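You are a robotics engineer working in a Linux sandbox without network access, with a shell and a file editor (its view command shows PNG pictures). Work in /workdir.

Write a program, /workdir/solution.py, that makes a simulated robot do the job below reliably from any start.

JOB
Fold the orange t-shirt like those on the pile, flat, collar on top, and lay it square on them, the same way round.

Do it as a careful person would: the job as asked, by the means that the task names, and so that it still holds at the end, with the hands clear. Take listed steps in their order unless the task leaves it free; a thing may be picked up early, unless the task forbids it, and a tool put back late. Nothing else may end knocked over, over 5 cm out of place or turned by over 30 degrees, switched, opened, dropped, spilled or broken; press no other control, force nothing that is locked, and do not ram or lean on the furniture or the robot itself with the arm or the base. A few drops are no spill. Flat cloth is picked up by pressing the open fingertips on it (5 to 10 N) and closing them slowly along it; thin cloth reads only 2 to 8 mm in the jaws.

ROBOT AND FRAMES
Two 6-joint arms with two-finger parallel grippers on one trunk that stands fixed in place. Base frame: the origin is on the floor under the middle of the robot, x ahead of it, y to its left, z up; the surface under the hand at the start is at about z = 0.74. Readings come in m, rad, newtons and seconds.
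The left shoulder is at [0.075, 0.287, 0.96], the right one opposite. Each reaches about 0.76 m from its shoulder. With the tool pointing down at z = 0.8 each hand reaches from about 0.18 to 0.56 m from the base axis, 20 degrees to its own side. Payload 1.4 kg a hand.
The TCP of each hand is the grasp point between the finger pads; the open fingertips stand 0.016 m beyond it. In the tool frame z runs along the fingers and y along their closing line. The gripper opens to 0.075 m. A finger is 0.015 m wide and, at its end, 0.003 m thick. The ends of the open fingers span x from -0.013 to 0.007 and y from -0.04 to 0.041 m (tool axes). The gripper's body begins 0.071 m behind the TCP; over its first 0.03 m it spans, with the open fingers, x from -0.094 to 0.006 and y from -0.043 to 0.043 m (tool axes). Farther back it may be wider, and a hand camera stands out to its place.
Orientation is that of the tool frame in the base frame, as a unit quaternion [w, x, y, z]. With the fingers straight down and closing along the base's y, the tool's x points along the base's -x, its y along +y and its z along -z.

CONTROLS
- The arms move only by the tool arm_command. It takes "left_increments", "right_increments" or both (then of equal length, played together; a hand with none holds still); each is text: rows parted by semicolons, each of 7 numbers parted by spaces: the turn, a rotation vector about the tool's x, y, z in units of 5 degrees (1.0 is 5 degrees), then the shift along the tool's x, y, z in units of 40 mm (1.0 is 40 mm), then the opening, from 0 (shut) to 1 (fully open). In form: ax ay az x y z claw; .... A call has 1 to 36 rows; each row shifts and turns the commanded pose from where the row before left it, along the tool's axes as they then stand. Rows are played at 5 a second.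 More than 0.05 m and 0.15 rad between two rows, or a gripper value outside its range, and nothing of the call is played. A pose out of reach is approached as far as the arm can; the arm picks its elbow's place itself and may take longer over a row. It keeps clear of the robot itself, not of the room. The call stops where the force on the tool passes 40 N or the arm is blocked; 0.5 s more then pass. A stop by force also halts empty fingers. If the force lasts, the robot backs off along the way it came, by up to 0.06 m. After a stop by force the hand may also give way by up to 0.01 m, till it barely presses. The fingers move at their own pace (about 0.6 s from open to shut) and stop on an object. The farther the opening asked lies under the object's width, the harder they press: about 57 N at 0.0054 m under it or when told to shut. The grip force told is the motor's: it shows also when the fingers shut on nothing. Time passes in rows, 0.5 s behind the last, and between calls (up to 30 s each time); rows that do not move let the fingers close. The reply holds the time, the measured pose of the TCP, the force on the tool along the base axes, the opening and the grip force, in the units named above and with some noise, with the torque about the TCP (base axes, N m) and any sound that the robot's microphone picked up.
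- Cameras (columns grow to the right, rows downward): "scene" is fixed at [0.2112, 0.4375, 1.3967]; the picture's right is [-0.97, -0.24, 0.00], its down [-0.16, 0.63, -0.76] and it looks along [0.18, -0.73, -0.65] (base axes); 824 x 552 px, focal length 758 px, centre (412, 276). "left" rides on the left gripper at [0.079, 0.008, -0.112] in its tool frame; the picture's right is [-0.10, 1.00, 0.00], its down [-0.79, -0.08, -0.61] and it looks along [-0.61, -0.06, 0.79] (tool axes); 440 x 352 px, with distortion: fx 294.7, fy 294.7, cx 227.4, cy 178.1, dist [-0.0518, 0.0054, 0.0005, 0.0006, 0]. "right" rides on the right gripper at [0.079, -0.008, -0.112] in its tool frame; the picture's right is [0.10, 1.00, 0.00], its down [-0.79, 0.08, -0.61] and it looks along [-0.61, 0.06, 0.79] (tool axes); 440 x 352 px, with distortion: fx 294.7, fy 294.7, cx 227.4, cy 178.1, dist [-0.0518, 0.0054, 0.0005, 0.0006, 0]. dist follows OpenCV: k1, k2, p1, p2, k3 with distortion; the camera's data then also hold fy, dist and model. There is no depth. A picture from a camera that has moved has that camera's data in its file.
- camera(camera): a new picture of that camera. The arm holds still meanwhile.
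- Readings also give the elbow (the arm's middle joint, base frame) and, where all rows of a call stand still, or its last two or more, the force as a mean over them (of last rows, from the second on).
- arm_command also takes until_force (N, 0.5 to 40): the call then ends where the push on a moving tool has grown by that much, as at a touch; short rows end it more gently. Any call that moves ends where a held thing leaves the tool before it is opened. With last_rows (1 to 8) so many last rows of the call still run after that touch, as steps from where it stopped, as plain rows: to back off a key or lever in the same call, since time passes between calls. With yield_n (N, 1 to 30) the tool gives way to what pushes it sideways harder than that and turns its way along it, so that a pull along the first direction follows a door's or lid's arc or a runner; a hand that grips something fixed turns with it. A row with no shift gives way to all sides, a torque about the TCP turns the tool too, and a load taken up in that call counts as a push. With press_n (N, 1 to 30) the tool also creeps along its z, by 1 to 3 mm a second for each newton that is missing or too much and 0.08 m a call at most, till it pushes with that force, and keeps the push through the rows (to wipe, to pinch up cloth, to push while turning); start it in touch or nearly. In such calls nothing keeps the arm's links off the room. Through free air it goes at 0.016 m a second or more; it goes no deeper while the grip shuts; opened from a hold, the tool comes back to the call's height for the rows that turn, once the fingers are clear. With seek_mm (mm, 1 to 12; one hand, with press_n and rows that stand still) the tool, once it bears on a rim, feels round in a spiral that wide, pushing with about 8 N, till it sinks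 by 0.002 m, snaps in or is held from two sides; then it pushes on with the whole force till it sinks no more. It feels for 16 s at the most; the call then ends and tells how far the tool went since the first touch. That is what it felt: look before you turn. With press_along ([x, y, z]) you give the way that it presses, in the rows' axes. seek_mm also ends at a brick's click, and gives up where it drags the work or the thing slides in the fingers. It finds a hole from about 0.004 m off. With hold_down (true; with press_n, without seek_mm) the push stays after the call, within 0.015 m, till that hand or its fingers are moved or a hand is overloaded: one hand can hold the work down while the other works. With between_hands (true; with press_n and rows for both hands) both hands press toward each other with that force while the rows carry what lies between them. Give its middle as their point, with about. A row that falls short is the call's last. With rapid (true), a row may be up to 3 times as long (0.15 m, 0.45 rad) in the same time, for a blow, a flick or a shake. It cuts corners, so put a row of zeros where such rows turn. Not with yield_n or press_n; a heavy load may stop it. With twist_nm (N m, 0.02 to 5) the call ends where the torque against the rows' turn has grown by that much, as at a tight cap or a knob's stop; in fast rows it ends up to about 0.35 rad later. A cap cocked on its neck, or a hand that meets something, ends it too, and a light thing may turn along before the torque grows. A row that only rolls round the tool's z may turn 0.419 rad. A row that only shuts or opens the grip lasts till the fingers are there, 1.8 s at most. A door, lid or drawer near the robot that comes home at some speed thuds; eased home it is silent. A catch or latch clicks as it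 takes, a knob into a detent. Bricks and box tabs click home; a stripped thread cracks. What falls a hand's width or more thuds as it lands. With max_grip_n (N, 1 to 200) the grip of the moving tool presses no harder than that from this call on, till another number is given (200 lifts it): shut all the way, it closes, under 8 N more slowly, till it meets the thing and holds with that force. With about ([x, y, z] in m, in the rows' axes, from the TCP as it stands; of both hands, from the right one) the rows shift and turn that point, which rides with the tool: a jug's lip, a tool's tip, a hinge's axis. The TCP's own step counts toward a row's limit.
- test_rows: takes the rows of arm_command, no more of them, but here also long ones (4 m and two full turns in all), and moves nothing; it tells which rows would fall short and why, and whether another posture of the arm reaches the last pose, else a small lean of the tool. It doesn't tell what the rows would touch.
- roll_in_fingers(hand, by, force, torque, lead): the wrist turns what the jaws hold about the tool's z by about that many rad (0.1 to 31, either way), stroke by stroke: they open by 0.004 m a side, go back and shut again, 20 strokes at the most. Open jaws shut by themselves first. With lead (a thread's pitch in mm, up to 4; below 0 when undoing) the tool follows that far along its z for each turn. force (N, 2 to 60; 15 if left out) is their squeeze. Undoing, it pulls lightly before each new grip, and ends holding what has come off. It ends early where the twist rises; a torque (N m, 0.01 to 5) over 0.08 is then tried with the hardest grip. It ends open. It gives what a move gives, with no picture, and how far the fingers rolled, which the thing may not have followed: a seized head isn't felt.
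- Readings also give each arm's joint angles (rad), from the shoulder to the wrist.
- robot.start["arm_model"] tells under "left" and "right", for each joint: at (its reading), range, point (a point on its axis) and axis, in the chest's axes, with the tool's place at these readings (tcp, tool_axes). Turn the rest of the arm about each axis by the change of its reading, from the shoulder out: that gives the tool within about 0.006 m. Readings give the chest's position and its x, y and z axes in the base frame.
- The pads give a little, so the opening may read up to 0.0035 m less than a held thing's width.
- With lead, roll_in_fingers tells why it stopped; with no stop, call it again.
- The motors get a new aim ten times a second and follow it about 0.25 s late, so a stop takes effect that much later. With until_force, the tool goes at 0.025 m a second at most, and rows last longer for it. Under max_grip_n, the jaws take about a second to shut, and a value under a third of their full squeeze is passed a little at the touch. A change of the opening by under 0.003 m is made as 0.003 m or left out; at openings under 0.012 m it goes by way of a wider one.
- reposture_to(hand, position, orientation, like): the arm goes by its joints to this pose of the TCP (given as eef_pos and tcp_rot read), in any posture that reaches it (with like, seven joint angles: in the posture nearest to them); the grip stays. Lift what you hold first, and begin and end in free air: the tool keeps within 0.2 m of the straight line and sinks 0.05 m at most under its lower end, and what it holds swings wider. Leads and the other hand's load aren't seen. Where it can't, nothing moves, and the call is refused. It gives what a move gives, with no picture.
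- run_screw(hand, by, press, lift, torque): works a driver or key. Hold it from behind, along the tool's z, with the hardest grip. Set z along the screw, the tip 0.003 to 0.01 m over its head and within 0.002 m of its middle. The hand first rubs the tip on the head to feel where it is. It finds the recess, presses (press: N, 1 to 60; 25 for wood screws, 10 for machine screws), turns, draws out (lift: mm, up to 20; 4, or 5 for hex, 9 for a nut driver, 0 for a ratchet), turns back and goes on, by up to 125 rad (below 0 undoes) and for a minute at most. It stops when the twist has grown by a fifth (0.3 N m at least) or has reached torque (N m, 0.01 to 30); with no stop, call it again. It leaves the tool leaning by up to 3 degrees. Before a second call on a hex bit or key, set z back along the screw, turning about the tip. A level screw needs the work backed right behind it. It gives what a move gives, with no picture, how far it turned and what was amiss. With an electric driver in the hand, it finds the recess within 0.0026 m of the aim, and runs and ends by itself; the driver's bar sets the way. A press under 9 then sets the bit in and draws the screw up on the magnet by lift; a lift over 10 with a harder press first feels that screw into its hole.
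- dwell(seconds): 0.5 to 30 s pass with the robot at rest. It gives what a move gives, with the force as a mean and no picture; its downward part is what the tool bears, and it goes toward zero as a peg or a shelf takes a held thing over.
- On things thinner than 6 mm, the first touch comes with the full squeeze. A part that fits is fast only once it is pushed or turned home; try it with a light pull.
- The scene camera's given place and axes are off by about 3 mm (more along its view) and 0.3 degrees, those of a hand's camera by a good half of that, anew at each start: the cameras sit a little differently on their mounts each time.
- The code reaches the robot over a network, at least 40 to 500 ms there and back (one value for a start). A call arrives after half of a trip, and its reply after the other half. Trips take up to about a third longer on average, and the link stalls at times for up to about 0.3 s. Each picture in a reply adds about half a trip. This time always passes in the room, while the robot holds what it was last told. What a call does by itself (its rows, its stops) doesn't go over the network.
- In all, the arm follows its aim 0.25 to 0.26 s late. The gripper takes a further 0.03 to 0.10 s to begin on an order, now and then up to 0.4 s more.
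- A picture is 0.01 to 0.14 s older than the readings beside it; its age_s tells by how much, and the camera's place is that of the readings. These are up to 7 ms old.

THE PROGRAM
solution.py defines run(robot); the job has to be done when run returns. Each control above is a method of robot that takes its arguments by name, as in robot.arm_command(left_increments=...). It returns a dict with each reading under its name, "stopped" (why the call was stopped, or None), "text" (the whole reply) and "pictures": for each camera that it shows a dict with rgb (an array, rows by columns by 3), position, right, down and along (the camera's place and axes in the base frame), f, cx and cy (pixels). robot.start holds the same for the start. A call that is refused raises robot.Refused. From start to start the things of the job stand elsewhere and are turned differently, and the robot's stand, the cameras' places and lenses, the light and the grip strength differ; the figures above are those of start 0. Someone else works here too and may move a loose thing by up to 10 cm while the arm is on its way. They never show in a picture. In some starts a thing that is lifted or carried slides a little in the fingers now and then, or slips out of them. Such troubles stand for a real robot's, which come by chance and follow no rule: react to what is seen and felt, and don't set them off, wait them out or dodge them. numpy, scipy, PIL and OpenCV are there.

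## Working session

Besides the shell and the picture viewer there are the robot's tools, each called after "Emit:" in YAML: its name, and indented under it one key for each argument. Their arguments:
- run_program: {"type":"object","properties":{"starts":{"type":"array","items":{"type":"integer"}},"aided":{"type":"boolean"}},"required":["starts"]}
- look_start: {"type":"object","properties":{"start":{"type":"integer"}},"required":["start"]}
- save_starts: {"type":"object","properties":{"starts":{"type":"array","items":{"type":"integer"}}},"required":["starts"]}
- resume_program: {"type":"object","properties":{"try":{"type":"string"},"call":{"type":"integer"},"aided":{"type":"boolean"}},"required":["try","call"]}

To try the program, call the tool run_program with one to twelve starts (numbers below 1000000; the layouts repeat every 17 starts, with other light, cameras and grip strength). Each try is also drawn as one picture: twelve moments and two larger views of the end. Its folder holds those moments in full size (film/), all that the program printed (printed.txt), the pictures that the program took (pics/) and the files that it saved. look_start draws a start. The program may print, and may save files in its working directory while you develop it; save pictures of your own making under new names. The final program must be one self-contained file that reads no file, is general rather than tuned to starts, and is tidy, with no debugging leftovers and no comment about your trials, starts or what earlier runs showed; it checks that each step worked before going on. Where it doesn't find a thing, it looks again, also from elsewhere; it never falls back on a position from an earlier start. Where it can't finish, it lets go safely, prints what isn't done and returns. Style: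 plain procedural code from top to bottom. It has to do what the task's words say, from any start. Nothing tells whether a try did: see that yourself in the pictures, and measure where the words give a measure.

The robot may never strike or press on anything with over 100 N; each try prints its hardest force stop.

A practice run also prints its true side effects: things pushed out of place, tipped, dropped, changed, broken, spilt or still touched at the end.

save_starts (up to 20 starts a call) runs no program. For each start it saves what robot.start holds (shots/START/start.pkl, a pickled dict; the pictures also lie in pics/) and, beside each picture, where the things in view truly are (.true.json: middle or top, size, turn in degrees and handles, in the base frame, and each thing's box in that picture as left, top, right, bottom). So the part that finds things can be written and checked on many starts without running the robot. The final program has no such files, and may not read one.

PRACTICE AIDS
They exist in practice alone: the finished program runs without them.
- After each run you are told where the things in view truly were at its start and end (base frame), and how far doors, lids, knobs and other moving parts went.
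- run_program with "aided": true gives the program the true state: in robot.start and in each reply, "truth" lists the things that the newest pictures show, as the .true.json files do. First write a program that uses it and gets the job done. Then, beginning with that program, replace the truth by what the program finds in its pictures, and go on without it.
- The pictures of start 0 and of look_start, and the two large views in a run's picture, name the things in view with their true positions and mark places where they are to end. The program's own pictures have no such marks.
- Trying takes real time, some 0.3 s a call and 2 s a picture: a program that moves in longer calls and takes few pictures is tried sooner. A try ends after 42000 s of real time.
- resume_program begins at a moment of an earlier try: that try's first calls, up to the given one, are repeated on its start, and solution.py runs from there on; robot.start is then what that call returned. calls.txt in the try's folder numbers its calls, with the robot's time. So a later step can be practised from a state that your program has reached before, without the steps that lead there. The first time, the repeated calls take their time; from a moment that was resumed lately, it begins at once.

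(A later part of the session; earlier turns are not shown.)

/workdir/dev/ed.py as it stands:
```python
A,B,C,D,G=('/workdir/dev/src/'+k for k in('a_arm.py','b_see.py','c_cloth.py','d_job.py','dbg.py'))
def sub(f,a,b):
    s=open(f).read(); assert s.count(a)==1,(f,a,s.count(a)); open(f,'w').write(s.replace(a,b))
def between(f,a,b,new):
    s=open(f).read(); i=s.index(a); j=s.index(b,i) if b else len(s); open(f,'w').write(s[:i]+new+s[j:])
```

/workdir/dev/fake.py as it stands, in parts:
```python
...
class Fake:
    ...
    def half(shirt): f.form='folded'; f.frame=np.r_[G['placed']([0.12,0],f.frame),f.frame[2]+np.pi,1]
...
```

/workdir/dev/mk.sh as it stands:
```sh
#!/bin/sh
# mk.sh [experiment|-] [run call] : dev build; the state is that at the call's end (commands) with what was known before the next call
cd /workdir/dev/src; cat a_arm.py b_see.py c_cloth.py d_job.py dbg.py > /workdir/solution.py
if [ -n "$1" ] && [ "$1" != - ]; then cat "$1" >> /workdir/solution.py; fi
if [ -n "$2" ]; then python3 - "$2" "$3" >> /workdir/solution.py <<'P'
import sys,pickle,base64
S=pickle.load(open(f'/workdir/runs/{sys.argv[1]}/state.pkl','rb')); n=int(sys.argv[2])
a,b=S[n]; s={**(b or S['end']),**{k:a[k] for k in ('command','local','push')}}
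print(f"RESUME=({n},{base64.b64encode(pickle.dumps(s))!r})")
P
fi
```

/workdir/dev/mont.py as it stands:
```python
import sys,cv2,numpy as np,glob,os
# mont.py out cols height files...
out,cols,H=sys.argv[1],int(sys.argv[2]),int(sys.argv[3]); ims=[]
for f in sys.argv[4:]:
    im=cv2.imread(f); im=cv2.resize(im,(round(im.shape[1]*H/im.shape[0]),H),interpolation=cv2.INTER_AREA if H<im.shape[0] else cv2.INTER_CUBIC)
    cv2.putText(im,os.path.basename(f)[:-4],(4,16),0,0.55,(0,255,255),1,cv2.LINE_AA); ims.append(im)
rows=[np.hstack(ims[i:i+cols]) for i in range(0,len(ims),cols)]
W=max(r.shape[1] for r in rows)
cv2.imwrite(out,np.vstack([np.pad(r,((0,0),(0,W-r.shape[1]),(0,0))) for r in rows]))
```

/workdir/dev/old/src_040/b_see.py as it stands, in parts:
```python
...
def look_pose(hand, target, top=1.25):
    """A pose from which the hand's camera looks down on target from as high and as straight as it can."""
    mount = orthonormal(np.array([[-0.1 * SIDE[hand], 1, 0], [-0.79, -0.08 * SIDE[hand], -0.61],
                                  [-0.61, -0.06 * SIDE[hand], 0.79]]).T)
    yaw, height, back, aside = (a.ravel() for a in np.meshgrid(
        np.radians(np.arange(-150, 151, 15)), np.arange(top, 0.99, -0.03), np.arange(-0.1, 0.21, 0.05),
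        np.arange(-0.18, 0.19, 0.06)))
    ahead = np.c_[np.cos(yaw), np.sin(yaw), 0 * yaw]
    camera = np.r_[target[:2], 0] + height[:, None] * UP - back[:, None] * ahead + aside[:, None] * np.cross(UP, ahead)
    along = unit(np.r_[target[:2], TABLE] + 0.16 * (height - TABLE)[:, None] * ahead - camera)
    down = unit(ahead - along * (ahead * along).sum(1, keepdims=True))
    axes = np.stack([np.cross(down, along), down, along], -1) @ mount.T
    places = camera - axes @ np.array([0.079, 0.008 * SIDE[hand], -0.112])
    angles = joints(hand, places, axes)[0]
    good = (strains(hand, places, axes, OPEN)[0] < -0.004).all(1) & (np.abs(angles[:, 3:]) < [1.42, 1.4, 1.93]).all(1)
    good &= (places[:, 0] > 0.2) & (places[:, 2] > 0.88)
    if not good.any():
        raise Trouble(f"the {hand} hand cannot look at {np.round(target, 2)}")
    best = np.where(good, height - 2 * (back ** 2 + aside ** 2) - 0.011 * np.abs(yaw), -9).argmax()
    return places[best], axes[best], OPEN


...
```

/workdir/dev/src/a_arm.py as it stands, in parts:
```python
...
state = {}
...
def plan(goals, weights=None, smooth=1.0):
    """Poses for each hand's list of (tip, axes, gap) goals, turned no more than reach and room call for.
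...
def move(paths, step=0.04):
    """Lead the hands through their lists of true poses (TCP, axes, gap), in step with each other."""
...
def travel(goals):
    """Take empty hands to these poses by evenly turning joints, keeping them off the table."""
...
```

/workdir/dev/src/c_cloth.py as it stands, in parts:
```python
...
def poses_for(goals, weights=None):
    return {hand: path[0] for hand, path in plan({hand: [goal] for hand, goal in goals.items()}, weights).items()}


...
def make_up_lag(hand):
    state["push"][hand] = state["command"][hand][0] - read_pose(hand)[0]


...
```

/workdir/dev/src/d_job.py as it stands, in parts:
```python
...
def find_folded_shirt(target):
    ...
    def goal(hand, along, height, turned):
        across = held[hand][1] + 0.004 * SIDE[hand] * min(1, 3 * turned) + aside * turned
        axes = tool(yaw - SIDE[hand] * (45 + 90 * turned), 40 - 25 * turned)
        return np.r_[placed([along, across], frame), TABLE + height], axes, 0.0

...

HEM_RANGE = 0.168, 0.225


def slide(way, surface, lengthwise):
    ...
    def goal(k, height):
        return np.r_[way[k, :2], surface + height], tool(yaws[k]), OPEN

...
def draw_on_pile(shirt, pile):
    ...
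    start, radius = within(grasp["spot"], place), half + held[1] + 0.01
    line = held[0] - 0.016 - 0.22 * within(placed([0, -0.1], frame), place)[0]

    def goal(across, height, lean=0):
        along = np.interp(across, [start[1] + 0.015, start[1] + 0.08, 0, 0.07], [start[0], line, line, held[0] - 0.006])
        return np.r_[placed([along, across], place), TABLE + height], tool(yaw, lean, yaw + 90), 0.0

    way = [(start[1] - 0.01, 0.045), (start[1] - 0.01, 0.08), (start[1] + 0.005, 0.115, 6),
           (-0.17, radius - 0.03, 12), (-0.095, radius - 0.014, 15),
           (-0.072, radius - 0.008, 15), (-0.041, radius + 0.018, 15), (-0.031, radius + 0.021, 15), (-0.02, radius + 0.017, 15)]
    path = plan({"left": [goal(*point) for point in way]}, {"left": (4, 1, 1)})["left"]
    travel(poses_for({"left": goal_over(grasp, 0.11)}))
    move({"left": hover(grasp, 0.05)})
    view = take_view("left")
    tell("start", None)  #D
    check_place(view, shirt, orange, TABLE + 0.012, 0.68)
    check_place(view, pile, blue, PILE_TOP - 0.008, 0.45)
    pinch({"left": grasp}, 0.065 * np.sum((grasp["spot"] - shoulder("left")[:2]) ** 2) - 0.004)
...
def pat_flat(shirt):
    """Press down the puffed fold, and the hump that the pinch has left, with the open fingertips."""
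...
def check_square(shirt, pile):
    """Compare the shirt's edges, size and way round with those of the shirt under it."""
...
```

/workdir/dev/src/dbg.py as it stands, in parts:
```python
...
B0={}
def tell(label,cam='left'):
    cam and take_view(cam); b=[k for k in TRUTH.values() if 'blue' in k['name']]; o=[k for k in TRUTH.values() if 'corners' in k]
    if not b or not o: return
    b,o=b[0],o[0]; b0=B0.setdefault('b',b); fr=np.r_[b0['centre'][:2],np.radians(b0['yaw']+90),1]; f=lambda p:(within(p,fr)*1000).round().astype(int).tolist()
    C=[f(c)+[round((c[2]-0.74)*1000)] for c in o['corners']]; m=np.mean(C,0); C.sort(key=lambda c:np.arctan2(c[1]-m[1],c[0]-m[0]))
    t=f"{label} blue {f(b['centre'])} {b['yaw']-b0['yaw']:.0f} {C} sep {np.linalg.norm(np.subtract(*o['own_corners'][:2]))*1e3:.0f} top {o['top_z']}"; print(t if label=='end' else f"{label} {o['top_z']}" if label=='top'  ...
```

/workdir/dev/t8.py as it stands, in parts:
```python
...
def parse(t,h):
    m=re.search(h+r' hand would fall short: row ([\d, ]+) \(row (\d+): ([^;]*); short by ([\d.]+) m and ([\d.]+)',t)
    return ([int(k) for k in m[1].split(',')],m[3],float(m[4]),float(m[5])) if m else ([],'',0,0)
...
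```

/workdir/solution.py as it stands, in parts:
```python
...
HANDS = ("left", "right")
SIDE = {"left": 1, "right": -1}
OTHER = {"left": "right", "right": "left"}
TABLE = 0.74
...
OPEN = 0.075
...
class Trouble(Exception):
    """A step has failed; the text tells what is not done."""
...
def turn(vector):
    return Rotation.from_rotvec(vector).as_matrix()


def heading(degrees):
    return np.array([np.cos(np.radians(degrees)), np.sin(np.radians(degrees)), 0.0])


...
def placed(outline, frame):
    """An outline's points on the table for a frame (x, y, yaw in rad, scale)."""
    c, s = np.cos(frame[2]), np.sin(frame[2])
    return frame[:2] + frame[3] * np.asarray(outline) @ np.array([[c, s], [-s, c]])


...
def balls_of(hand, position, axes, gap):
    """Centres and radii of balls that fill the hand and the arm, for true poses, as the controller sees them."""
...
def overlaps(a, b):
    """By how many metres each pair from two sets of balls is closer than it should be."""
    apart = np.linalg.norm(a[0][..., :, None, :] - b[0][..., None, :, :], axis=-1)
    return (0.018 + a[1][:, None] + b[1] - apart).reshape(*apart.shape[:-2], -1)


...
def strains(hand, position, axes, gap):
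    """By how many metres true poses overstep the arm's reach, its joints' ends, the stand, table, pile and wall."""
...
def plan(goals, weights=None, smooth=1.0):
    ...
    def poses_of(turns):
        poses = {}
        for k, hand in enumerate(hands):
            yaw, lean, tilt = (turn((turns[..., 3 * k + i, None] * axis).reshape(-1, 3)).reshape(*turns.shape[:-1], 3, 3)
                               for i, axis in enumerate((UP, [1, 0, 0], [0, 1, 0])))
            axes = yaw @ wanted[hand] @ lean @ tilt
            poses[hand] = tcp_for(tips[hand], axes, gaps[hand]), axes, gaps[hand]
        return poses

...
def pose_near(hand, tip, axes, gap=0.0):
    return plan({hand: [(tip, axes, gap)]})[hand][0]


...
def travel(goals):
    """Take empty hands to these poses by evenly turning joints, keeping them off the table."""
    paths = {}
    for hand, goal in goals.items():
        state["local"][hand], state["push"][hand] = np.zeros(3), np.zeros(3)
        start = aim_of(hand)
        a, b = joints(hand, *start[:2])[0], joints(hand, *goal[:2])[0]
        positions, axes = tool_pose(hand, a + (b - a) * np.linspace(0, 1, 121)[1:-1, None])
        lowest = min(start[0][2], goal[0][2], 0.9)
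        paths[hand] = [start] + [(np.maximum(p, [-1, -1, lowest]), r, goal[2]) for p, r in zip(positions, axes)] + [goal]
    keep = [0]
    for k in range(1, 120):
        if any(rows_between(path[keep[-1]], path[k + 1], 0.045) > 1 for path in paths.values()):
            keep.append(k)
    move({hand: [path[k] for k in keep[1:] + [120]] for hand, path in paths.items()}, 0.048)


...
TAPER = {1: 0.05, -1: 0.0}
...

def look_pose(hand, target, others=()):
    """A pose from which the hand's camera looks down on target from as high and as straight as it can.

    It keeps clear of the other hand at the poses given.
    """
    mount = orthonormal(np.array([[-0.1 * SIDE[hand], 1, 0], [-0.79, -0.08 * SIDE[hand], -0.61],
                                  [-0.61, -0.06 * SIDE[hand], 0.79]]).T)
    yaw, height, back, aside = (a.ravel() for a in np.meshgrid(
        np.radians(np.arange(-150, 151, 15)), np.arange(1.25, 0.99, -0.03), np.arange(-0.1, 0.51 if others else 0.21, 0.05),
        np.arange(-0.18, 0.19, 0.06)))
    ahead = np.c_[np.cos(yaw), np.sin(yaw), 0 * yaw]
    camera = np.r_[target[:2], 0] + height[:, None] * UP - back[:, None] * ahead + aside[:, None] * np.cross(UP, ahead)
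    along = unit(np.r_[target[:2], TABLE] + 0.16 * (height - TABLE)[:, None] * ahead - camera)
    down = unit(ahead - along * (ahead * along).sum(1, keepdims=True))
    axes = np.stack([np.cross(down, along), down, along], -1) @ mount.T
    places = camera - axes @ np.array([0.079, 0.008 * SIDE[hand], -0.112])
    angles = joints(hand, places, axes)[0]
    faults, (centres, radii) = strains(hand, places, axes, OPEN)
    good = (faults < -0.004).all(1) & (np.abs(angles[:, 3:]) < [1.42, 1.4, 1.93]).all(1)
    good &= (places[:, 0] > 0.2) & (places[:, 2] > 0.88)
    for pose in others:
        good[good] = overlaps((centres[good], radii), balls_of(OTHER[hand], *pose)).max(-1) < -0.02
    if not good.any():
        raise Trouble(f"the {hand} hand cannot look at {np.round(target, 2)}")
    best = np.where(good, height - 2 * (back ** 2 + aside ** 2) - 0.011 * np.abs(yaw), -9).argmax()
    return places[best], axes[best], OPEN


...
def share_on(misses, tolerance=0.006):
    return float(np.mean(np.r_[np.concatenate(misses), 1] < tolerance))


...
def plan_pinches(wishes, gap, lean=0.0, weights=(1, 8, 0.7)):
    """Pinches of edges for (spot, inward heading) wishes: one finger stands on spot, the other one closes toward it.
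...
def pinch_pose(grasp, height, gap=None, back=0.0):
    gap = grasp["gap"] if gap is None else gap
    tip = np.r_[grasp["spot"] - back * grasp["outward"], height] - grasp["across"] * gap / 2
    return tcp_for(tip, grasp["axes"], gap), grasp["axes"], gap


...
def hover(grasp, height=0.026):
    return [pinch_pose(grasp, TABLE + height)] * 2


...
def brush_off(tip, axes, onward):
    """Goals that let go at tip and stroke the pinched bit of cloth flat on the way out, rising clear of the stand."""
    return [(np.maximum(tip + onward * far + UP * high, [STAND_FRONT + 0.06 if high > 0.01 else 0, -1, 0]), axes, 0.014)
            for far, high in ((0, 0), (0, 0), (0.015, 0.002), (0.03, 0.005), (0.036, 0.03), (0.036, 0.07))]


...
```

View /tmp/m.png

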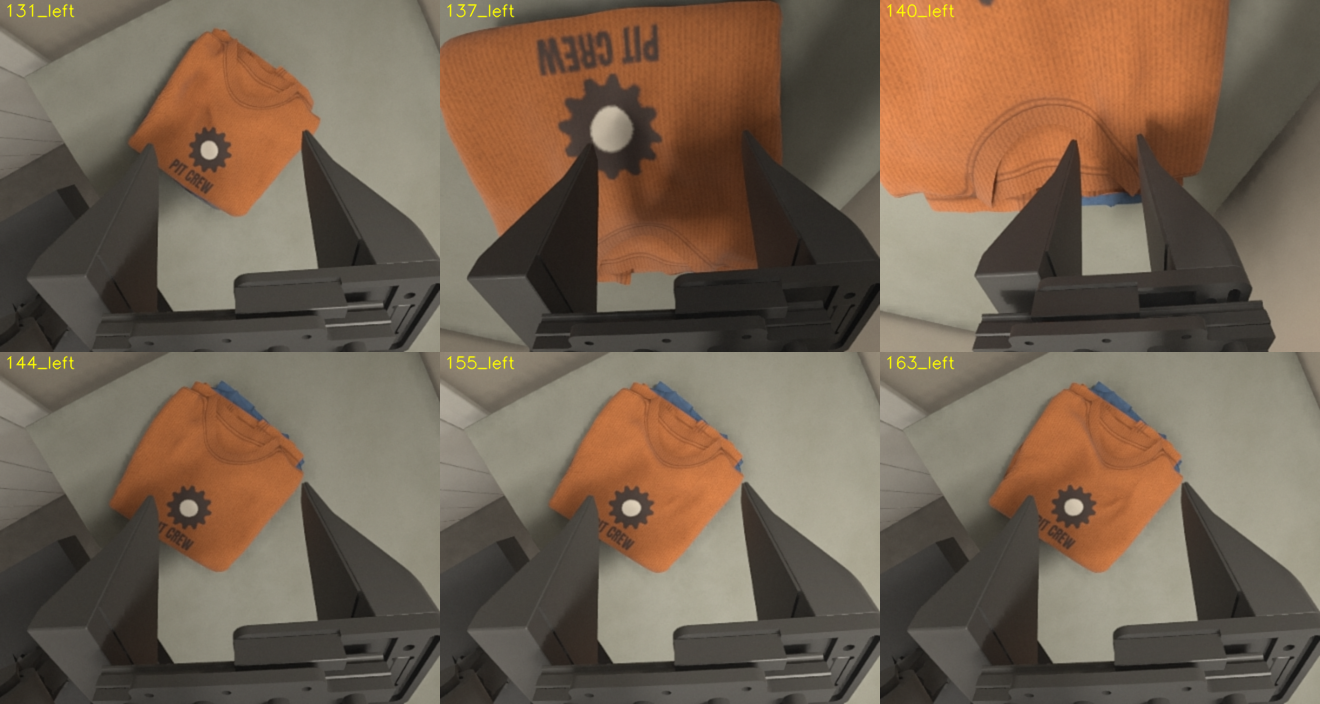

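```bash
cd /workdir/dev && python3 - <<'E'
from ed import *
between(D,"    travel(poses_for({\"left\": goal(*spots[0], 0.12)}))","        if spot in (spots[2]",'''    upright = {"left": (8, 4, 1)}
    travel(poses_for({"left": goal(*spots[0], 0.13)}))
    move(plan({"left": [goal(*spots[0], 0.08)] * 2}, upright))
    make_up_lag("left")
    for spot in spots:
        move(plan({"left": [goal(*spot, height) for height in (0.075, 0.04, 0.016, 0.004, 0.004, 0.035, 0.075)]}, upright))
''')
E
cat > src/x72.py <<'E'
def job():
    pile=state['pile']; B0['b']={'centre':[*pile['frame'][:2],0],'yaw':np.degrees(pile['frame'][2])-90}
    shirt=find_folded_shirt(pile['seen at']); tell('end',None)
    pat_flat(shirt)
    check_square(find_folded_shirt(pile['seen at']),pile)
E
./mk.sh x72.py 076_start62 103
```

```text
(no output)
```

Emit:
resume_program:
  try: "076_start62"
  call: 103
  aided: true

```text
start 62: the program ran to its end; ended at 246 s after 14 calls; force stops 0; side effects: none; picture: runs/078_start62/film.png
truly, at the start (base frame, m): orange t-shirt middle [0.481, -0.057, 0.742], its own corners (two of the hem, then the upper outer ends) [[0.204, -0.212, 0.742], [0.241, 0.151, 0.742], [0.635, 0.203, 0.743], [0.579, -0.343, 0.743]], the middle of its top edge [0.704, -0.08, 0.742], 100% lying open; folded blue t-shirt middle [0.399, 0.404, 0.771], turned -69.0 degrees; folded grey t-shirt middle [0.401, 0.408, 0.75], turned -70.0 degrees
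truly, at the end (base frame, m): orange t-shirt middle [0.394, 0.399, 0.793], its own corners (two of the hem, then the upper outer ends) [[0.485, 0.478, 0.793], [0.521, 0.429, 0.792], [0.408, 0.41, 0.788], [0.366, 0.386, 0.79]], the middle of its top edge [0.49, 0.447, 0.788], 29% lying open; folded blue t-shirt middle [0.398, 0.408, 0.771], turned -68.0 degrees; folded grey t-shirt middle [0.401, 0.408, 0.75], turned -70.0 degrees
end blue [4, 3] -1 [[-102, -101, 60], [123, -98, 36], [102, 96, 52], [-109, 90, 60]] sep 58 top 0.822
top 0.819; top 0.814; [117] off pile [-0.    -0.001  6.402] [0.231 0.212]
end blue [4, 3] -1 [[-103, -102, 54], [123, -98, 38], [102, 98, 51], [-116, 86, 59]] sep 61 top 0.811
```

```bash
cd /workdir/dev && cp -r src old/src_078 && python3 - <<'E'
from ed import *
s=open(A).read()
if not s.startswith('"""'):
    open(A,'w').write('''"""Fold the orange t-shirt and lay it square on the pile.

Both hands fold in its left side, its right side and its upper half. The left hand then slides it beside the pile,
turned the pile's way round, draws it on to the pile and pats it flat. A look after each step tells what comes next.
"""
'''+s)
E
cat > final.sh <<'E'
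#!/bin/sh
cd /workdir/dev/src; cat a_arm.py b_see.py c_cloth.py d_job.py | grep -v '#D$' > /workdir/solution.py
E
chmod +x final.sh; ./final.sh; cd /workdir; wc solution.py; grep -nE '\b(note|log|tell|show|TRUTH|truth|open|pickle)\(' solution.py; python3 -m pyflakes solution.py 2>&1 | head; awk 'length>130' solution.py | wc -l; awk 'length>120' solution.py | wc -l
python3 - <<'E'
import ast,re
s=open('/workdir/solution.py').read(); t=ast.parse(s)
names=[n.name for n in t.body if isinstance(n,(ast.FunctionDef,ast.ClassDef))]+[x.id for n in t.body if isinstance(n,ast.Assign) for tg in n.targets for x in ast.walk(tg) if isinstance(x,ast.Name)]
print('unused',[n for n in names if len(re.findall(r'\b'+n+r'\b',s))<2])
for f in ast.walk(t):
    if isinstance(f,ast.FunctionDef):
        st={x.id for x in ast.walk(f) if isinstance(x,ast.Name) and isinstance(x.ctx,ast.Store)}|{a.arg for a in f.args.args}; ld={x.id for x in ast.walk(f) if isinstance(x,ast.Name) and isinstance(x.ctx,ast.Load)}
        if st-ld-{'_'}: print(f.name,st-ld-{'_'})
E
cd dev; python3 fake.py; ls /workdir/runs/078_start62 /workdir/runs/078_start62/film
```

```text
 1139  7148 55165 solution.py
417:    grey = sample[(np.abs(np.log(sample[:, 0])) < 0.24) & (np.abs(np.log(sample[:, 0] / sample[:, 2])) < 0.45)]
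python3.13: No module named pyflakes
3
15
unused ['pose_near', 'run']
flat_outline {'shape'}
0 folded t=229 {}
1 folded t=224 {}
2 folded t=224 {}
3 folded t=226 {'r1': (0.005, 0)}
4 folded t=243 {'r1': (0.005, 0), 'wall': (0.006, 0)}
5 folded t=231 {}
6 folded t=225 {'r1': (0.004, 0)}
7 folded t=220 {}
8 folded t=222 {}
9 folded t=234 {}
10 folded t=244 {}
11 folded t=225 {'r1': (0.004, 0)}
12 folded t=223 {}
13 folded t=226 {'r1': (0.005, 0)}
14 folded t=224 {}
15 folded t=231 {'r1': (0.005, 0)}
16 folded t=225 {}
/workdir/runs/078_start62:
calls.txt
film
film.png
log.pkl
log.txt
pics
printed.txt
solution.py
state.pkl
views.pkl

/workdir/runs/078_start62/film:
00_0s.png
01_18s.png
02_37s.png
03_48s.png
04_66s.png
05_89s.png
06_108s.png
07_128s.png
08_161s.png
09_181s.png
10_216s.png
11_246s.png
```

```bash
cd /workdir/dev && python3 - <<'E'
from ed import *
between(A,"def pose_near(","# ---------------------------------------------------------------- moving","")
E
./final.sh; awk 'length>120 {print NR": "$0}' /workdir/solution.py
```

```text
79:     + [[-0.05, 0, -0.11, 0.028, 0], [-0.046, 0, -0.17, 0.036, 0], [0.089, 0, -0.125, 0.012, 0], [0.028, 0, -0.115, 0.013, 0]])
201:             yaw, lean, tilt = (turn((turns[..., 3 * k + i, None] * axis).reshape(-1, 3)).reshape(*turns.shape[:-1], 3, 3)
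225:         raise Trouble("out of reach: " + ", ".join(f"{hand} hand at {tips[hand][worst.argmax()].round(2)}" for hand in hands))
300:         paths[hand] = [start] + [(np.maximum(p, [-1, -1, lowest]), r, goal[2]) for p, r in zip(positions, axes)] + [goal]
518:         np.radians(np.arange(-150, 151, 15)), np.arange(1.25, 0.99, -0.03), np.arange(-0.1, 0.51 if others else 0.21, 0.05),
581:     sides = [[(along, s * (0.107 + width - TAPER[s] * (0.45 - along))) for along, width in zip((end, 0.24, 0.474 + shape[8]), widths)]
618:     found = {"form": form, "frame": frame + np.r_[x[:3], 0], "outline": outline_of(x[3:first]), "match": share_on(misses)}
692:     move({hand: [pinch_pose(grasp, TABLE + z, None, back / 3) for z in (0.012, 0.003, -0.004)] for hand, grasp in feeling.items()})
865:     move({near: [pinch_pose(grasps[near], TABLE + 0.01, 0.0), aside], far: [ready[far]] * 2 + [above] + hover(grasps[far])})
899:     grasps = plan_pinches({hand: (placed(held[hand], frame), yaw + 180 + 45 * SIDE[hand]) for hand in HANDS}, 0.055, 0, (2, 8, 0.5))
917:                   + brush_off(*goal(hand, *way[-1])[:2], heading(yaw + 180 - 60 * SIDE[hand])) for hand in HANDS}, smooth=4)
989:     under; so the shirt trails the hand a little aslant. If the pile's top shirt slides along, this one follows it part way.
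1004:            (-0.072, radius - 0.008, 15), (-0.041, radius + 0.018, 15), (-0.031, radius + 0.021, 15), (-0.02, radius + 0.017, 15)]
1014:         move({"left": [path[0], pinch_pose(grasp, TABLE + 0.015, 0.0)] + [pinch_pose(grasp, TABLE + 0.015, 0.05)] * 2}, 0.02)
1044:         move(plan({"left": [goal(*spot, height) for height in (0.075, 0.04, 0.016, 0.004, 0.004, 0.035, 0.075)]}, upright))
```

```bash
cd /workdir/dev && grep -n "look_pose(" src/[a-d]*.py; python3 - <<'E'
from ed import *
sub(A,'''    + [[-0.05, 0, -0.11, 0.028, 0], [-0.046, 0, -0.17, 0.036, 0], [0.089, 0, -0.125, 0.012, 0], [0.028, 0, -0.115, 0.013, 0]])''','''    + [[-0.05, 0, -0.11, 0.028, 0], [-0.046, 0, -0.17, 0.036, 0],
       [0.089, 0, -0.125, 0.012, 0], [0.028, 0, -0.115, 0.013, 0]])''')
sub(A,'''        poses = {}
        for k, hand in enumerate(hands):
            yaw, lean, tilt = (turn((turns[..., 3 * k + i, None] * axis).reshape(-1, 3)).reshape(*turns.shape[:-1], 3, 3)''','''        poses, shape = {}, (*turns.shape[:-1], 3, 3)
        for k, hand in enumerate(hands):
            yaw, lean, tilt = (turn((turns[..., 3 * k + i, None] * axis).reshape(-1, 3)).reshape(shape)''')
sub(A,'''        raise Trouble("out of reach: " + ", ".join(f"{hand} hand at {tips[hand][worst.argmax()].round(2)}" for hand in hands))''','''        places = ", ".join(f"{hand} hand at {tips[hand][worst.argmax()].round(2)}" for hand in hands)
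        raise Trouble(f"out of reach: {places}")''')
sub(A,'''        lowest = min(start[0][2], goal[0][2], 0.9)
        paths[hand] = [start] + [(np.maximum(p, [-1, -1, lowest]), r, goal[2]) for p, r in zip(positions, axes)] + [goal]''','''        positions[:, 2] = np.maximum(positions[:, 2], min(start[0][2], goal[0][2], 0.9))
        paths[hand] = [start] + [(p, r, goal[2]) for p, r in zip(positions, axes)] + [goal]''')
sub(B,'''def look_pose(hand, target, others=()):
    """A pose from which the hand's camera looks down on target from as high and as straight as it can.

    It keeps clear of the other hand at the poses given.
    """''','''def look_pose(hand, target):
    """A pose from which the hand's camera looks down on target from as high and as straight as it can."""''')
sub(B,"np.arange(-0.1, 0.51 if others else 0.21, 0.05),","np.arange(-0.1, 0.21, 0.05),")
sub(B,'''    faults, (centres, radii) = strains(hand, places, axes, OPEN)
''','''    faults, _ = strains(hand, places, axes, OPEN)
''')
sub(B,'''    for pose in others:
        good[good] = overlaps((centres[good], radii), balls_of(OTHER[hand], *pose)).max(-1) < -0.02
''','')
sub(B,'''    sides = [[(along, s * (0.107 + width - TAPER[s] * (0.45 - along))) for along, width in zip((end, 0.24, 0.474 + shape[8]), widths)]
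''','''    sides = [[(along, s * (0.107 + width - TAPER[s] * (0.45 - along)))
              for along, width in zip((end, 0.24, 0.474 + shape[8]), widths)]
''')
sub(B,'''    found = {"form": form, "frame": frame + np.r_[x[:3], 0], "outline": outline_of(x[3:first]), "match": share_on(misses)}
''','''    found = {"form": form, "frame": frame + np.r_[x[:3], 0], "outline": outline_of(x[3:first]),
             "match": share_on(misses)}
''')
sub(C,'''    move({hand: [pinch_pose(grasp, TABLE + z, None, back / 3) for z in (0.012, 0.003, -0.004)] for hand, grasp in feeling.items()})''','''    move({hand: [pinch_pose(grasp, TABLE + z, None, back / 3) for z in (0.012, 0.003, -0.004)]
          for hand, grasp in grasps.items()})''')
sub(D,'''    move({near: [pinch_pose(grasps[near], TABLE + 0.01, 0.0), aside], far: [ready[far]] * 2 + [above] + hover(grasps[far])})''','''    move({near: [pinch_pose(grasps[near], TABLE + 0.01, 0.0), aside],
          far: [ready[far]] * 2 + [above] + hover(grasps[far])})''')
sub(D,'''    grasps = plan_pinches({hand: (placed(held[hand], frame), yaw + 180 + 45 * SIDE[hand]) for hand in HANDS}, 0.055, 0, (2, 8, 0.5))''','''    wishes = {hand: (placed(held[hand], frame), yaw + 180 + 45 * SIDE[hand]) for hand in HANDS}
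    grasps = plan_pinches(wishes, 0.055, 0, (2, 8, 0.5))''')
sub(D,'''                  + brush_off(*goal(hand, *way[-1])[:2], heading(yaw + 180 - 60 * SIDE[hand])) for hand in HANDS}, smooth=4)''','''                  + brush_off(*goal(hand, *way[-1])[:2], heading(yaw + 180 - 60 * SIDE[hand]))
                  for hand in HANDS}, smooth=4)''')
sub(D,'''    under; so the shirt trails the hand a little aslant. If the pile's top shirt slides along, this one follows it part way.
''','''    under; so the shirt trails the hand a little aslant. If the pile's top shirt slides along, this one follows it
    part of the way.
''')
sub(D,'''           (-0.17, radius - 0.03, 12), (-0.095, radius - 0.014, 15),
           (-0.072, radius - 0.008, 15), (-0.041, radius + 0.018, 15), (-0.031, radius + 0.021, 15), (-0.02, radius + 0.017, 15)]''','''           (-0.17, radius - 0.03, 12), (-0.095, radius - 0.014, 15), (-0.072, radius - 0.008, 15),
           (-0.041, radius + 0.018, 15), (-0.031, radius + 0.021, 15), (-0.02, radius + 0.017, 15)]''')
sub(D,'''        move({"left": [path[0], pinch_pose(grasp, TABLE + 0.015, 0.0)] + [pinch_pose(grasp, TABLE + 0.015, 0.05)] * 2}, 0.02)''','''        move({"left": [path[0]] + [pinch_pose(grasp, TABLE + 0.015, gap) for gap in (0.0, 0.05, 0.05)]}, 0.02)''')
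sub(D,'''    upright = {"left": (8, 4, 1)}
    travel(poses_for({"left": goal(*spots[0], 0.13)}))
    move(plan({"left": [goal(*spots[0], 0.08)] * 2}, upright))''','''    heights = 0.075, 0.04, 0.016, 0.004, 0.004, 0.035, 0.075
    travel(poses_for({"left": goal(*spots[0], 0.13)}))
    move(plan({"left": [goal(*spots[0], 0.08)] * 2}, UPRIGHT))''')
sub(D,"for height in (0.075, 0.04, 0.016, 0.004, 0.004, 0.035, 0.075)]}, upright))","for height in heights]}, UPRIGHT))")
sub(D,'''    upright = {"left": (8, 4, 1)}
''','')
sub(D,"HEM_RANGE = 0.168, 0.225\n","HEM_RANGE = 0.168, 0.225\nUPRIGHT = {\"left\": (8, 4, 1)}\n")
s=open(D).read().replace("}, upright)","}, UPRIGHT)"); open(D,'w').write(s)
E
grep -n upright src/d_job.py; ./final.sh; awk 'length>120 {print NR": "$0}' /workdir/solution.py; python3 fake.py | tr '\n' ';'
```

```text
src/b_see.py:186:def look_pose(hand, target, others=()):
src/b_see.py:215:    travel({hand: look_pose(hand, target)})
0 folded t=229 {};1 folded t=224 {};2 folded t=224 {};3 folded t=226 {'r1': (0.005, 0)};4 folded t=243 {'r1': (0.005, 0), 'wall': (0.006, 0)};5 folded t=231 {};6 folded t=225 {'r1': (0.004, 0)};7 folded t=220 {};8 folded t=222 {};9 folded t=234 {};10 folded t=244 {};11 folded t=225 {'r1': (0.004, 0)};12 folded t=223 {};13 folded t=226 {'r1': (0.005, 0)};14 folded t=224 {};15 folded t=231 {'r1': (0.005, 0)};16 folded t=225 {};
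```

Emit:
run_program:
  starts: [102,103,104,105,106,107,108,109,110,111,112,113]
  aided: false

```text
start 102: the program ran to its end; ended at 237 s after 108 calls; force stops 0; side effects: none; picture: runs/079_start102/film.png
truly, at the start (base frame, m): orange t-shirt middle [0.457, -0.049, 0.742], its own corners (two of the hem, then the upper outer ends) [[0.19, -0.221, 0.742], [0.205, 0.144, 0.742], [0.594, 0.221, 0.743], [0.573, -0.328, 0.743]], the middle of its top edge [0.681, -0.057, 0.742], 100% lying open; folded blue t-shirt middle [0.383, 0.349, 0.771], turned -95.0 degrees; folded grey t-shirt middle [0.383, 0.346, 0.75], turned -96.0 degrees
truly, at the end (base frame, m): orange t-shirt middle [0.379, 0.366, 0.794], its own corners (two of the hem, then the upper outer ends) [[0.492, 0.363, 0.789], [0.483, 0.353, 0.797], [0.419, 0.432, 0.796], [0.379, 0.334, 0.79]], the middle of its top edge [0.489, 0.352, 0.8], 25% lying open; folded blue t-shirt middle [0.381, 0.358, 0.771], turned -93.0 degrees; folded grey t-shirt middle [0.383, 0.346, 0.75], turned -96.0 degrees
The t-shirt lies folded on the pile.

start 103: the program ran to its end; ended at 264 s after 122 calls; force stops 0; side effects: none; picture: runs/079_start103/film.png
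truly, at the start (base frame, m): orange t-shirt middle [0.442, -0.038, 0.742], its own corners (two of the hem, then the upper outer ends) [[0.187, -0.227, 0.742], [0.178, 0.138, 0.742], [0.562, 0.24, 0.743], [0.576, -0.309, 0.743]], the middle of its top edge [0.666, -0.032, 0.742], 100% lying open; folded blue t-shirt middle [0.422, 0.395, 0.771], turned -94.0 degrees; folded grey t-shirt middle [0.422, 0.392, 0.75], turned -96.0 degrees
truly, at the end (base frame, m): orange t-shirt middle [0.417, 0.396, 0.794], its own corners (two of the hem, then the upper outer ends) [[0.529, 0.413, 0.79], [0.527, 0.372, 0.79], [0.453, 0.411, 0.786], [0.399, 0.4, 0.787]], the middle of its top edge [0.527, 0.389, 0.787], 27% lying open
Trying again: the right hand has no hold of the shirt.
The t-shirt lies folded on the pile.

start 104: the program ran to its end; ended at 233 s after 108 calls; force stops 0; side effects: none; picture: runs/079_start104/film.png
truly, at the start (base frame, m): orange t-shirt middle [0.436, -0.041, 0.742], its own corners (two of the hem, then the upper outer ends) [[0.176, -0.223, 0.742], [0.177, 0.142, 0.743], [0.563, 0.233, 0.743], [0.562, -0.316, 0.743]], the middle of its top edge [0.66, -0.042, 0.742], 100% lying open; folded blue t-shirt middle [0.388, 0.411, 0.771], turned -61.0 degrees; folded grey t-shirt middle [0.388, 0.412, 0.75], turned -63.0 degrees
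truly, at the end (base frame, m): orange t-shirt middle [0.385, 0.417, 0.792], its own corners (two of the hem, then the upper outer ends) [[0.447, 0.523, 0.791], [0.493, 0.467, 0.794], [0.444, 0.452, 0.794], [0.402, 0.401, 0.79]], the middle of its top edge [0.479, 0.471, 0.799], 29% lying open; folded blue t-shirt middle [0.388, 0.411, 0.771], turned -61.0 degrees; folded grey t-shirt middle [0.388, 0.412, 0.75], turned -63.0 degrees
The t-shirt lies folded on the pile.

start 105: the program ran to its end; ended at 321 s after 130 calls; force stops 0; side effects: none; picture: runs/079_start105/film.png
truly, at the start (base frame, m): orange t-shirt middle [0.514, -0.114, 0.742], its own corners (two of the hem, then the upper outer ends) [[0.252, -0.293, 0.742], [0.257, 0.071, 0.742], [0.644, 0.158, 0.743], [0.637, -0.39, 0.743]], the middle of its top edge [0.738, -0.117, 0.742], 100% lying open; folded blue t-shirt middle [0.501, 0.345, 0.771], turned -96.0 degrees; folded grey t-shirt middle [0.502, 0.341, 0.75], turned -97.0 degrees
truly, at the end (base frame, m): orange t-shirt middle [0.49, 0.34, 0.794], its own corners (two of the hem, then the upper outer ends) [[0.592, 0.367, 0.789], [0.593, 0.304, 0.793], [0.54, 0.336, 0.787], [0.483, 0.338, 0.79]], the middle of its top edge [0.608, 0.341, 0.785], 27% lying open; folded blue t-shirt middle [0.501, 0.345, 0.771], turned -96.0 degrees; folded grey t-shirt middle [0.502, 0.341, 0.75], turned -97.0 degrees
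The t-shirt lies folded on the pile.

start 106: the program ran to its end; ended at 276 s after 128 calls; force stops 0; side effects: none; picture: runs/079_start106/film.png
truly, at the start (base frame, m): orange t-shirt middle [0.507, 0.004, 0.742], its own corners (two of the hem, then the upper outer ends) [[0.251, -0.184, 0.742], [0.243, 0.18, 0.743], [0.628, 0.281, 0.743], [0.64, -0.268, 0.743]], the middle of its top edge [0.731, 0.009, 0.742], 100% lying open; folded blue t-shirt middle [0.45, 0.527, 0.771], turned -87.0 degrees; folded grey t-shirt middle [0.453, 0.53, 0.75], turned -88.0 degrees
truly, at the end (base frame, m): orange t-shirt middle [0.448, 0.543, 0.793], its own corners (two of the hem, then the upper outer ends) [[0.549, 0.572, 0.79], [0.574, 0.526, 0.794], [0.478, 0.613, 0.799], [0.432, 0.539, 0.787]], the middle of its top edge [0.556, 0.551, 0.789], 26% lying open; folded blue t-shirt middle [0.445, 0.541, 0.771], turned -85.0 degrees; folded grey t-shirt middle [0.453, 0.531, 0.75], turned -88.0 degrees
The t-shirt lies folded on the pile.

start 107: the program ran to its end; ended at 212 s after 99 calls; force stops 0; side effects: none; picture: runs/079_start107/film.png
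truly, at the start (base frame, m): orange t-shirt middle [0.437, -0.114, 0.742], its own corners (two of the hem, then the upper outer ends) [[0.185, -0.307, 0.742], [0.17, 0.058, 0.742], [0.552, 0.166, 0.743], [0.575, -0.383, 0.743]], the middle of its top edge [0.661, -0.105, 0.742], 100% lying open; folded blue t-shirt middle [0.362, 0.375, 0.771], turned -90.0 degrees; folded grey t-shirt middle [0.362, 0.376, 0.75], turned -92.0 degrees
truly, at the end (base frame, m): orange t-shirt middle [0.428, -0.107, 0.742], its own corners (two of the hem, then the upper outer ends) [[0.18, -0.298, 0.742], [0.17, 0.059, 0.747], [0.537, 0.172, 0.742], [0.566, -0.375, 0.742]], the middle of its top edge [0.651, -0.096, 0.742], 100% lying open; folded blue t-shirt middle [0.362, 0.375, 0.771], turned -90.0 degrees; folded grey t-shirt middle [0.362, 0.376, 0.75], turned -92.0 degrees
Trying again: the right hand has no hold of the shirt.
Trying again: the right hand has no hold of the shirt.
Trying again: out of reach: right hand at [0.17 0.05 0.78].
Trying again: out of reach: right hand at [0.17 0.05 0.78].
Trying again: out of reach: right hand at [0.17 0.05 0.78].
Trying again: out of reach: right hand at [0.17 0.05 0.78].
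Trying again: out of reach: right hand at [0.17 0.05 0.78].
Trying again: out of reach: right hand at [0.17 0.05 0.78].
Trying again: out of reach: right hand at [0.17 0.05 0.78].
Trying again: out of reach: right hand at [0.17 0.05 0.78].
Not done: the t-shirt is neither folded nor on the pile (the folds keep failing).

start 108: the program ran to its end; ended at 216 s after 93 calls; force stops 0; side effects: none; picture: runs/079_start108/film.png
truly, at the start (base frame, m): orange t-shirt middle [0.501, -0.103, 0.742], its own corners (two of the hem, then the upper outer ends) [[0.242, -0.287, 0.742], [0.24, 0.078, 0.743], [0.626, 0.172, 0.743], [0.629, -0.377, 0.743]], the middle of its top edge [0.725, -0.102, 0.742], 100% lying open
truly, at the end (base frame, m): orange t-shirt middle [0.483, -0.007, 0.742], its own corners (two of the hem, then the upper outer ends) [[0.231, -0.196, 0.742], [0.224, 0.163, 0.742], [0.595, 0.247, 0.77], [0.621, -0.276, 0.742]], the middle of its top edge [0.705, 0.003, 0.742], 100% lying open; folded blue t-shirt middle [0.526, 0.375, 0.771], turned -115.0 degrees; folded grey t-shirt middle [0.527, 0.379, 0.75], turned -116.0 degrees
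Trying again: the left hand has no hold of the shirt.
Trying again: out of reach: left hand at [0.59 0.27 0.74].
Trying again: out of reach: left hand at [0.59 0.27 0.74].
Trying again: out of reach: left hand at [0.59 0.27 0.74].
Trying again: out of reach: left hand at [0.59 0.27 0.74].
Trying again: out of reach: left hand at [0.59 0.27 0.74].
Trying again: out of reach: left hand at [0.59 0.27 0.74].
Trying again: out of reach: left hand at [0.59 0.27 0.74].
Trying again: out of reach: left hand at [0.59 0.27 0.74].
Trying again: out of reach: left hand at [0.59 0.27 0.74].
Not done: the t-shirt is neither folded nor on the pile (the folds keep failing).

start 109: the program ran to its end; ended at 259 s after 122 calls; force stops 0; side effects: none; picture: runs/079_start109/film.png
truly, at the start (base frame, m): orange t-shirt middle [0.456, -0.009, 0.742], its own corners (two of the hem, then the upper outer ends) [[0.211, -0.21, 0.742], [0.183, 0.154, 0.742], [0.562, 0.275, 0.743], [0.603, -0.273, 0.743]], the middle of its top edge [0.679, 0.008, 0.742], 100% lying open; folded blue t-shirt middle [0.435, 0.427, 0.771], turned -89.0 degrees; folded grey t-shirt middle [0.435, 0.429, 0.75], turned -90.0 degrees
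truly, at the end (base frame, m): orange t-shirt middle [0.429, 0.438, 0.793], its own corners (two of the hem, then the upper outer ends) [[0.549, 0.486, 0.795], [0.561, 0.438, 0.795], [0.458, 0.486, 0.801], [0.395, 0.433, 0.787]], the middle of its top edge [0.533, 0.444, 0.796], 28% lying open; folded blue t-shirt middle [0.428, 0.448, 0.771], turned -86.0 degrees
Trying again: the arm fell short of its way (out of reach).
The t-shirt lies folded on the pile.

start 110: the program ran to its end; ended at 274 s after 118 calls; force stops 0; side effects: none; picture: runs/079_start110/film.png
truly, at the start (base frame, m): orange t-shirt middle [0.452, -0.016, 0.742], its own corners (two of the hem, then the upper outer ends) [[0.175, -0.171, 0.742], [0.212, 0.192, 0.742], [0.606, 0.244, 0.742], [0.55, -0.302, 0.742]], the middle of its top edge [0.675, -0.039, 0.742], 100% lying open; folded blue t-shirt middle [0.303, 0.45, 0.771], turned -76.0 degrees; folded grey t-shirt middle [0.306, 0.457, 0.75], turned -77.0 degrees
truly, at the end (base frame, m): orange t-shirt middle [0.297, 0.471, 0.793], its own corners (two of the hem, then the upper outer ends) [[0.393, 0.541, 0.788], [0.404, 0.497, 0.795], [0.345, 0.493, 0.796], [0.324, 0.436, 0.79]], the middle of its top edge [0.398, 0.502, 0.8], 27% lying open; folded blue t-shirt middle [0.296, 0.465, 0.771], turned -74.0 degrees; folded grey t-shirt middle [0.306, 0.458, 0.75], turned -77.0 degrees
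Not done: the folded t-shirt does not lie square on the pile (it is off by up to 3.0 cm and 1 degrees).

start 111: the program ran to its end; ended at 287 s after 115 calls; force stops 0; side effects: none; picture: runs/079_start111/film.png
truly, at the start (base frame, m): orange t-shirt middle [0.447, -0.016, 0.742], its own corners (two of the hem, then the upper outer ends) [[0.176, -0.181, 0.742], [0.2, 0.183, 0.742], [0.591, 0.25, 0.743], [0.556, -0.298, 0.743]], the middle of its top edge [0.67, -0.03, 0.742], 100% lying open; folded blue t-shirt middle [0.503, 0.432, 0.771], turned -68.0 degrees; folded grey t-shirt middle [0.504, 0.435, 0.75], turned -70.0 degrees
truly, at the end (base frame, m): orange t-shirt middle [0.498, 0.431, 0.793], its own corners (two of the hem, then the upper outer ends) [[0.577, 0.507, 0.798], [0.618, 0.454, 0.789], [0.539, 0.468, 0.787], [0.491, 0.429, 0.793]], the middle of its top edge [0.588, 0.488, 0.796], 27% lying open; folded blue t-shirt middle [0.491, 0.446, 0.771], turned -66.0 degrees; folded grey t-shirt middle [0.504, 0.435, 0.75], turned -70.0 degrees
The t-shirt lies folded on the pile.

start 112: the program ran to its end; ended at 367 s after 151 calls; force stops 0; side effects: none; picture: runs/079_start112/film.png
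truly, at the start (base frame, m): orange t-shirt middle [0.523, -0.108, 0.742], its own corners (two of the hem, then the upper outer ends) [[0.249, -0.268, 0.742], [0.279, 0.095, 0.742], [0.672, 0.155, 0.743], [0.627, -0.392, 0.742]], the middle of its top edge [0.746, -0.126, 0.742], 100% lying open
truly, at the end (base frame, m): orange t-shirt middle [0.527, 0.398, 0.793], its own corners (two of the hem, then the upper outer ends) [[0.626, 0.37, 0.792], [0.634, 0.345, 0.792], [0.574, 0.416, 0.795], [0.519, 0.379, 0.79]], the middle of its top edge [0.635, 0.377, 0.798], 27% lying open; folded blue t-shirt middle [0.535, 0.382, 0.771], turned -108.0 degrees; folded grey t-shirt middle [0.535, 0.38, 0.75], turned -109.0 degrees
Trying again: the right hand has no hold of the shirt.
The t-shirt lies folded on the pile.

start 113: the program ran to its end; ended at 245 s after 107 calls; force stops 0; side effects: none; picture: runs/079_start113/film.png
truly, at the start (base frame, m): orange t-shirt middle [0.481, -0.057, 0.742], its own corners (two of the hem, then the upper outer ends) [[0.204, -0.212, 0.742], [0.241, 0.151, 0.742], [0.635, 0.203, 0.743], [0.579, -0.343, 0.743]], the middle of its top edge [0.704, -0.08, 0.742], 100% lying open; folded blue t-shirt middle [0.399, 0.404, 0.771], turned -69.0 degrees; folded grey t-shirt middle [0.401, 0.408, 0.75], turned -70.0 degrees
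truly, at the end (base frame, m): orange t-shirt middle [0.394, 0.397, 0.792], its own corners (two of the hem, then the upper outer ends) [[0.475, 0.485, 0.792], [0.518, 0.412, 0.792], [0.418, 0.381, 0.787], [0.363, 0.386, 0.786]], the middle of its top edge [0.484, 0.455, 0.788], 29% lying open; folded blue t-shirt middle [0.392, 0.416, 0.771], turned -66.0 degrees
The t-shirt lies folded on the pile.
```

```bash
cd /workdir/runs; cp /workdir/solution.py /workdir/dev/old/final_079.py; ls 079_start107/pics | tr '\n' ' '; echo; ls 079_start108/pics | tr '\n' ' '; head -45 079_start107/calls.txt | tr '\n' ';'; cd ../dev; python3 mont.py /tmp/m.png 4 300 $(ls /workdir/runs/079_start107/pics/*.png | sed -n 8,19p)
```

```text
000_left.json 000_left.png 000_right.json 000_right.png 000_scene.json 000_scene.png 003_left.json 003_left.png 006_left.json 006_left.png 010_right.json 010_right.png 013_right.json 013_right.png 017_left.json 017_left.png 019_left.json 019_left.png 024_right.json 024_right.png 039_left.json 039_left.png 043_right.json 043_right.png 049_right.json 049_right.png 062_left.json 062_left.png 066_right.json 066_right.png 070_left.json 070_left.png 074_right.json 074_right.png 078_left.json 078_left.png 082_right.json 082_right.png 086_left.json 086_left.png 089_right.json 089_right.png 093_left.json 093_left.png 097_right.json 097_right.png 100_left.json 100_left.png 104_right.json 104_right.png 108_left.json 108_left.png 111_right.json 111_right.png 115_left.json 115_left.png 119_right.json 119_right.png 122_left.json 122_left.png 126_right.json 126_right.png 
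000_left.json 000_left.png 000_right.json 000_right.png 000_scene.json 000_scene.png 004_left.json 004_left.png 006_left.json 006_left.png 010_right.json 010_right.png 013_right.json 013_right.png 017_left.json 017_left.png 019_left.json 019_left.png 025_right.json 025_right.png 031_left.json 031_left.png 046_left.json 046_left.png 050_right.json 050_right.png 054_left.json 054_left.png 058_right.json 058_right.png 062_left.json 062_left.png 066_right.json 066_right.png 070_left.json 070_left.png 074_right.json 074_right.png 078_left.json 078_left.png 082_right.json 082_right.png 086_left.json 086_left.png 090_right.json 090_right.png 093_left.json 093_left.png 097_right.json 097_right.png 101_left.json 101_left.png 104_right.json 104_right.png 108_left.json 108_left.png 112_right.json 112_right.png 115_left.json 115_left.png 119_right.json 119_right.png 1 1.9 s arm_command;2 4.9 s arm_command;3 5.1 s camera;4 8.2 s arm_command;5 8.4 s camera;6 11.2 s arm_command;7 14.7 s arm_command;8 15.0 s camera;9 18.4 s arm_command;10 18.7 s camera;11 21.5 s arm_command;12 26.5 s arm_command;13 26.7 s camera;14 28.1 s arm_command;15 28.3 s camera;16 33.0 s arm_command;17 36.7 s arm_command;18 38.0 s arm_command;19 38.1 s camera;20 39.6 s arm_command;21 40.9 s arm_command;22 43.5 s arm_command;23 47.2 s arm_command;24 49.1 s arm_command;25 50.3 s arm_command;26 52.2 s arm_command;27 53.6 s arm_command;28 56.9 s arm_command;29 60.3 s arm_command;30 60.5 s camera;31 63.7 s arm_command;32 66.9 s arm_command;33 67.1 s camera;34 70.3 s arm_command;35 74.2 s arm_command;36 75.4 s arm_command;37 75.6 s camera;38 77.0 s arm_command;39 78.3 s arm_command;40 80.8 s arm_command;41 82.6 s arm_command;42 83.8 s arm_command;43 85.8 s arm_command;44 87.1 s arm_command;45 90.4 s arm_command;
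```

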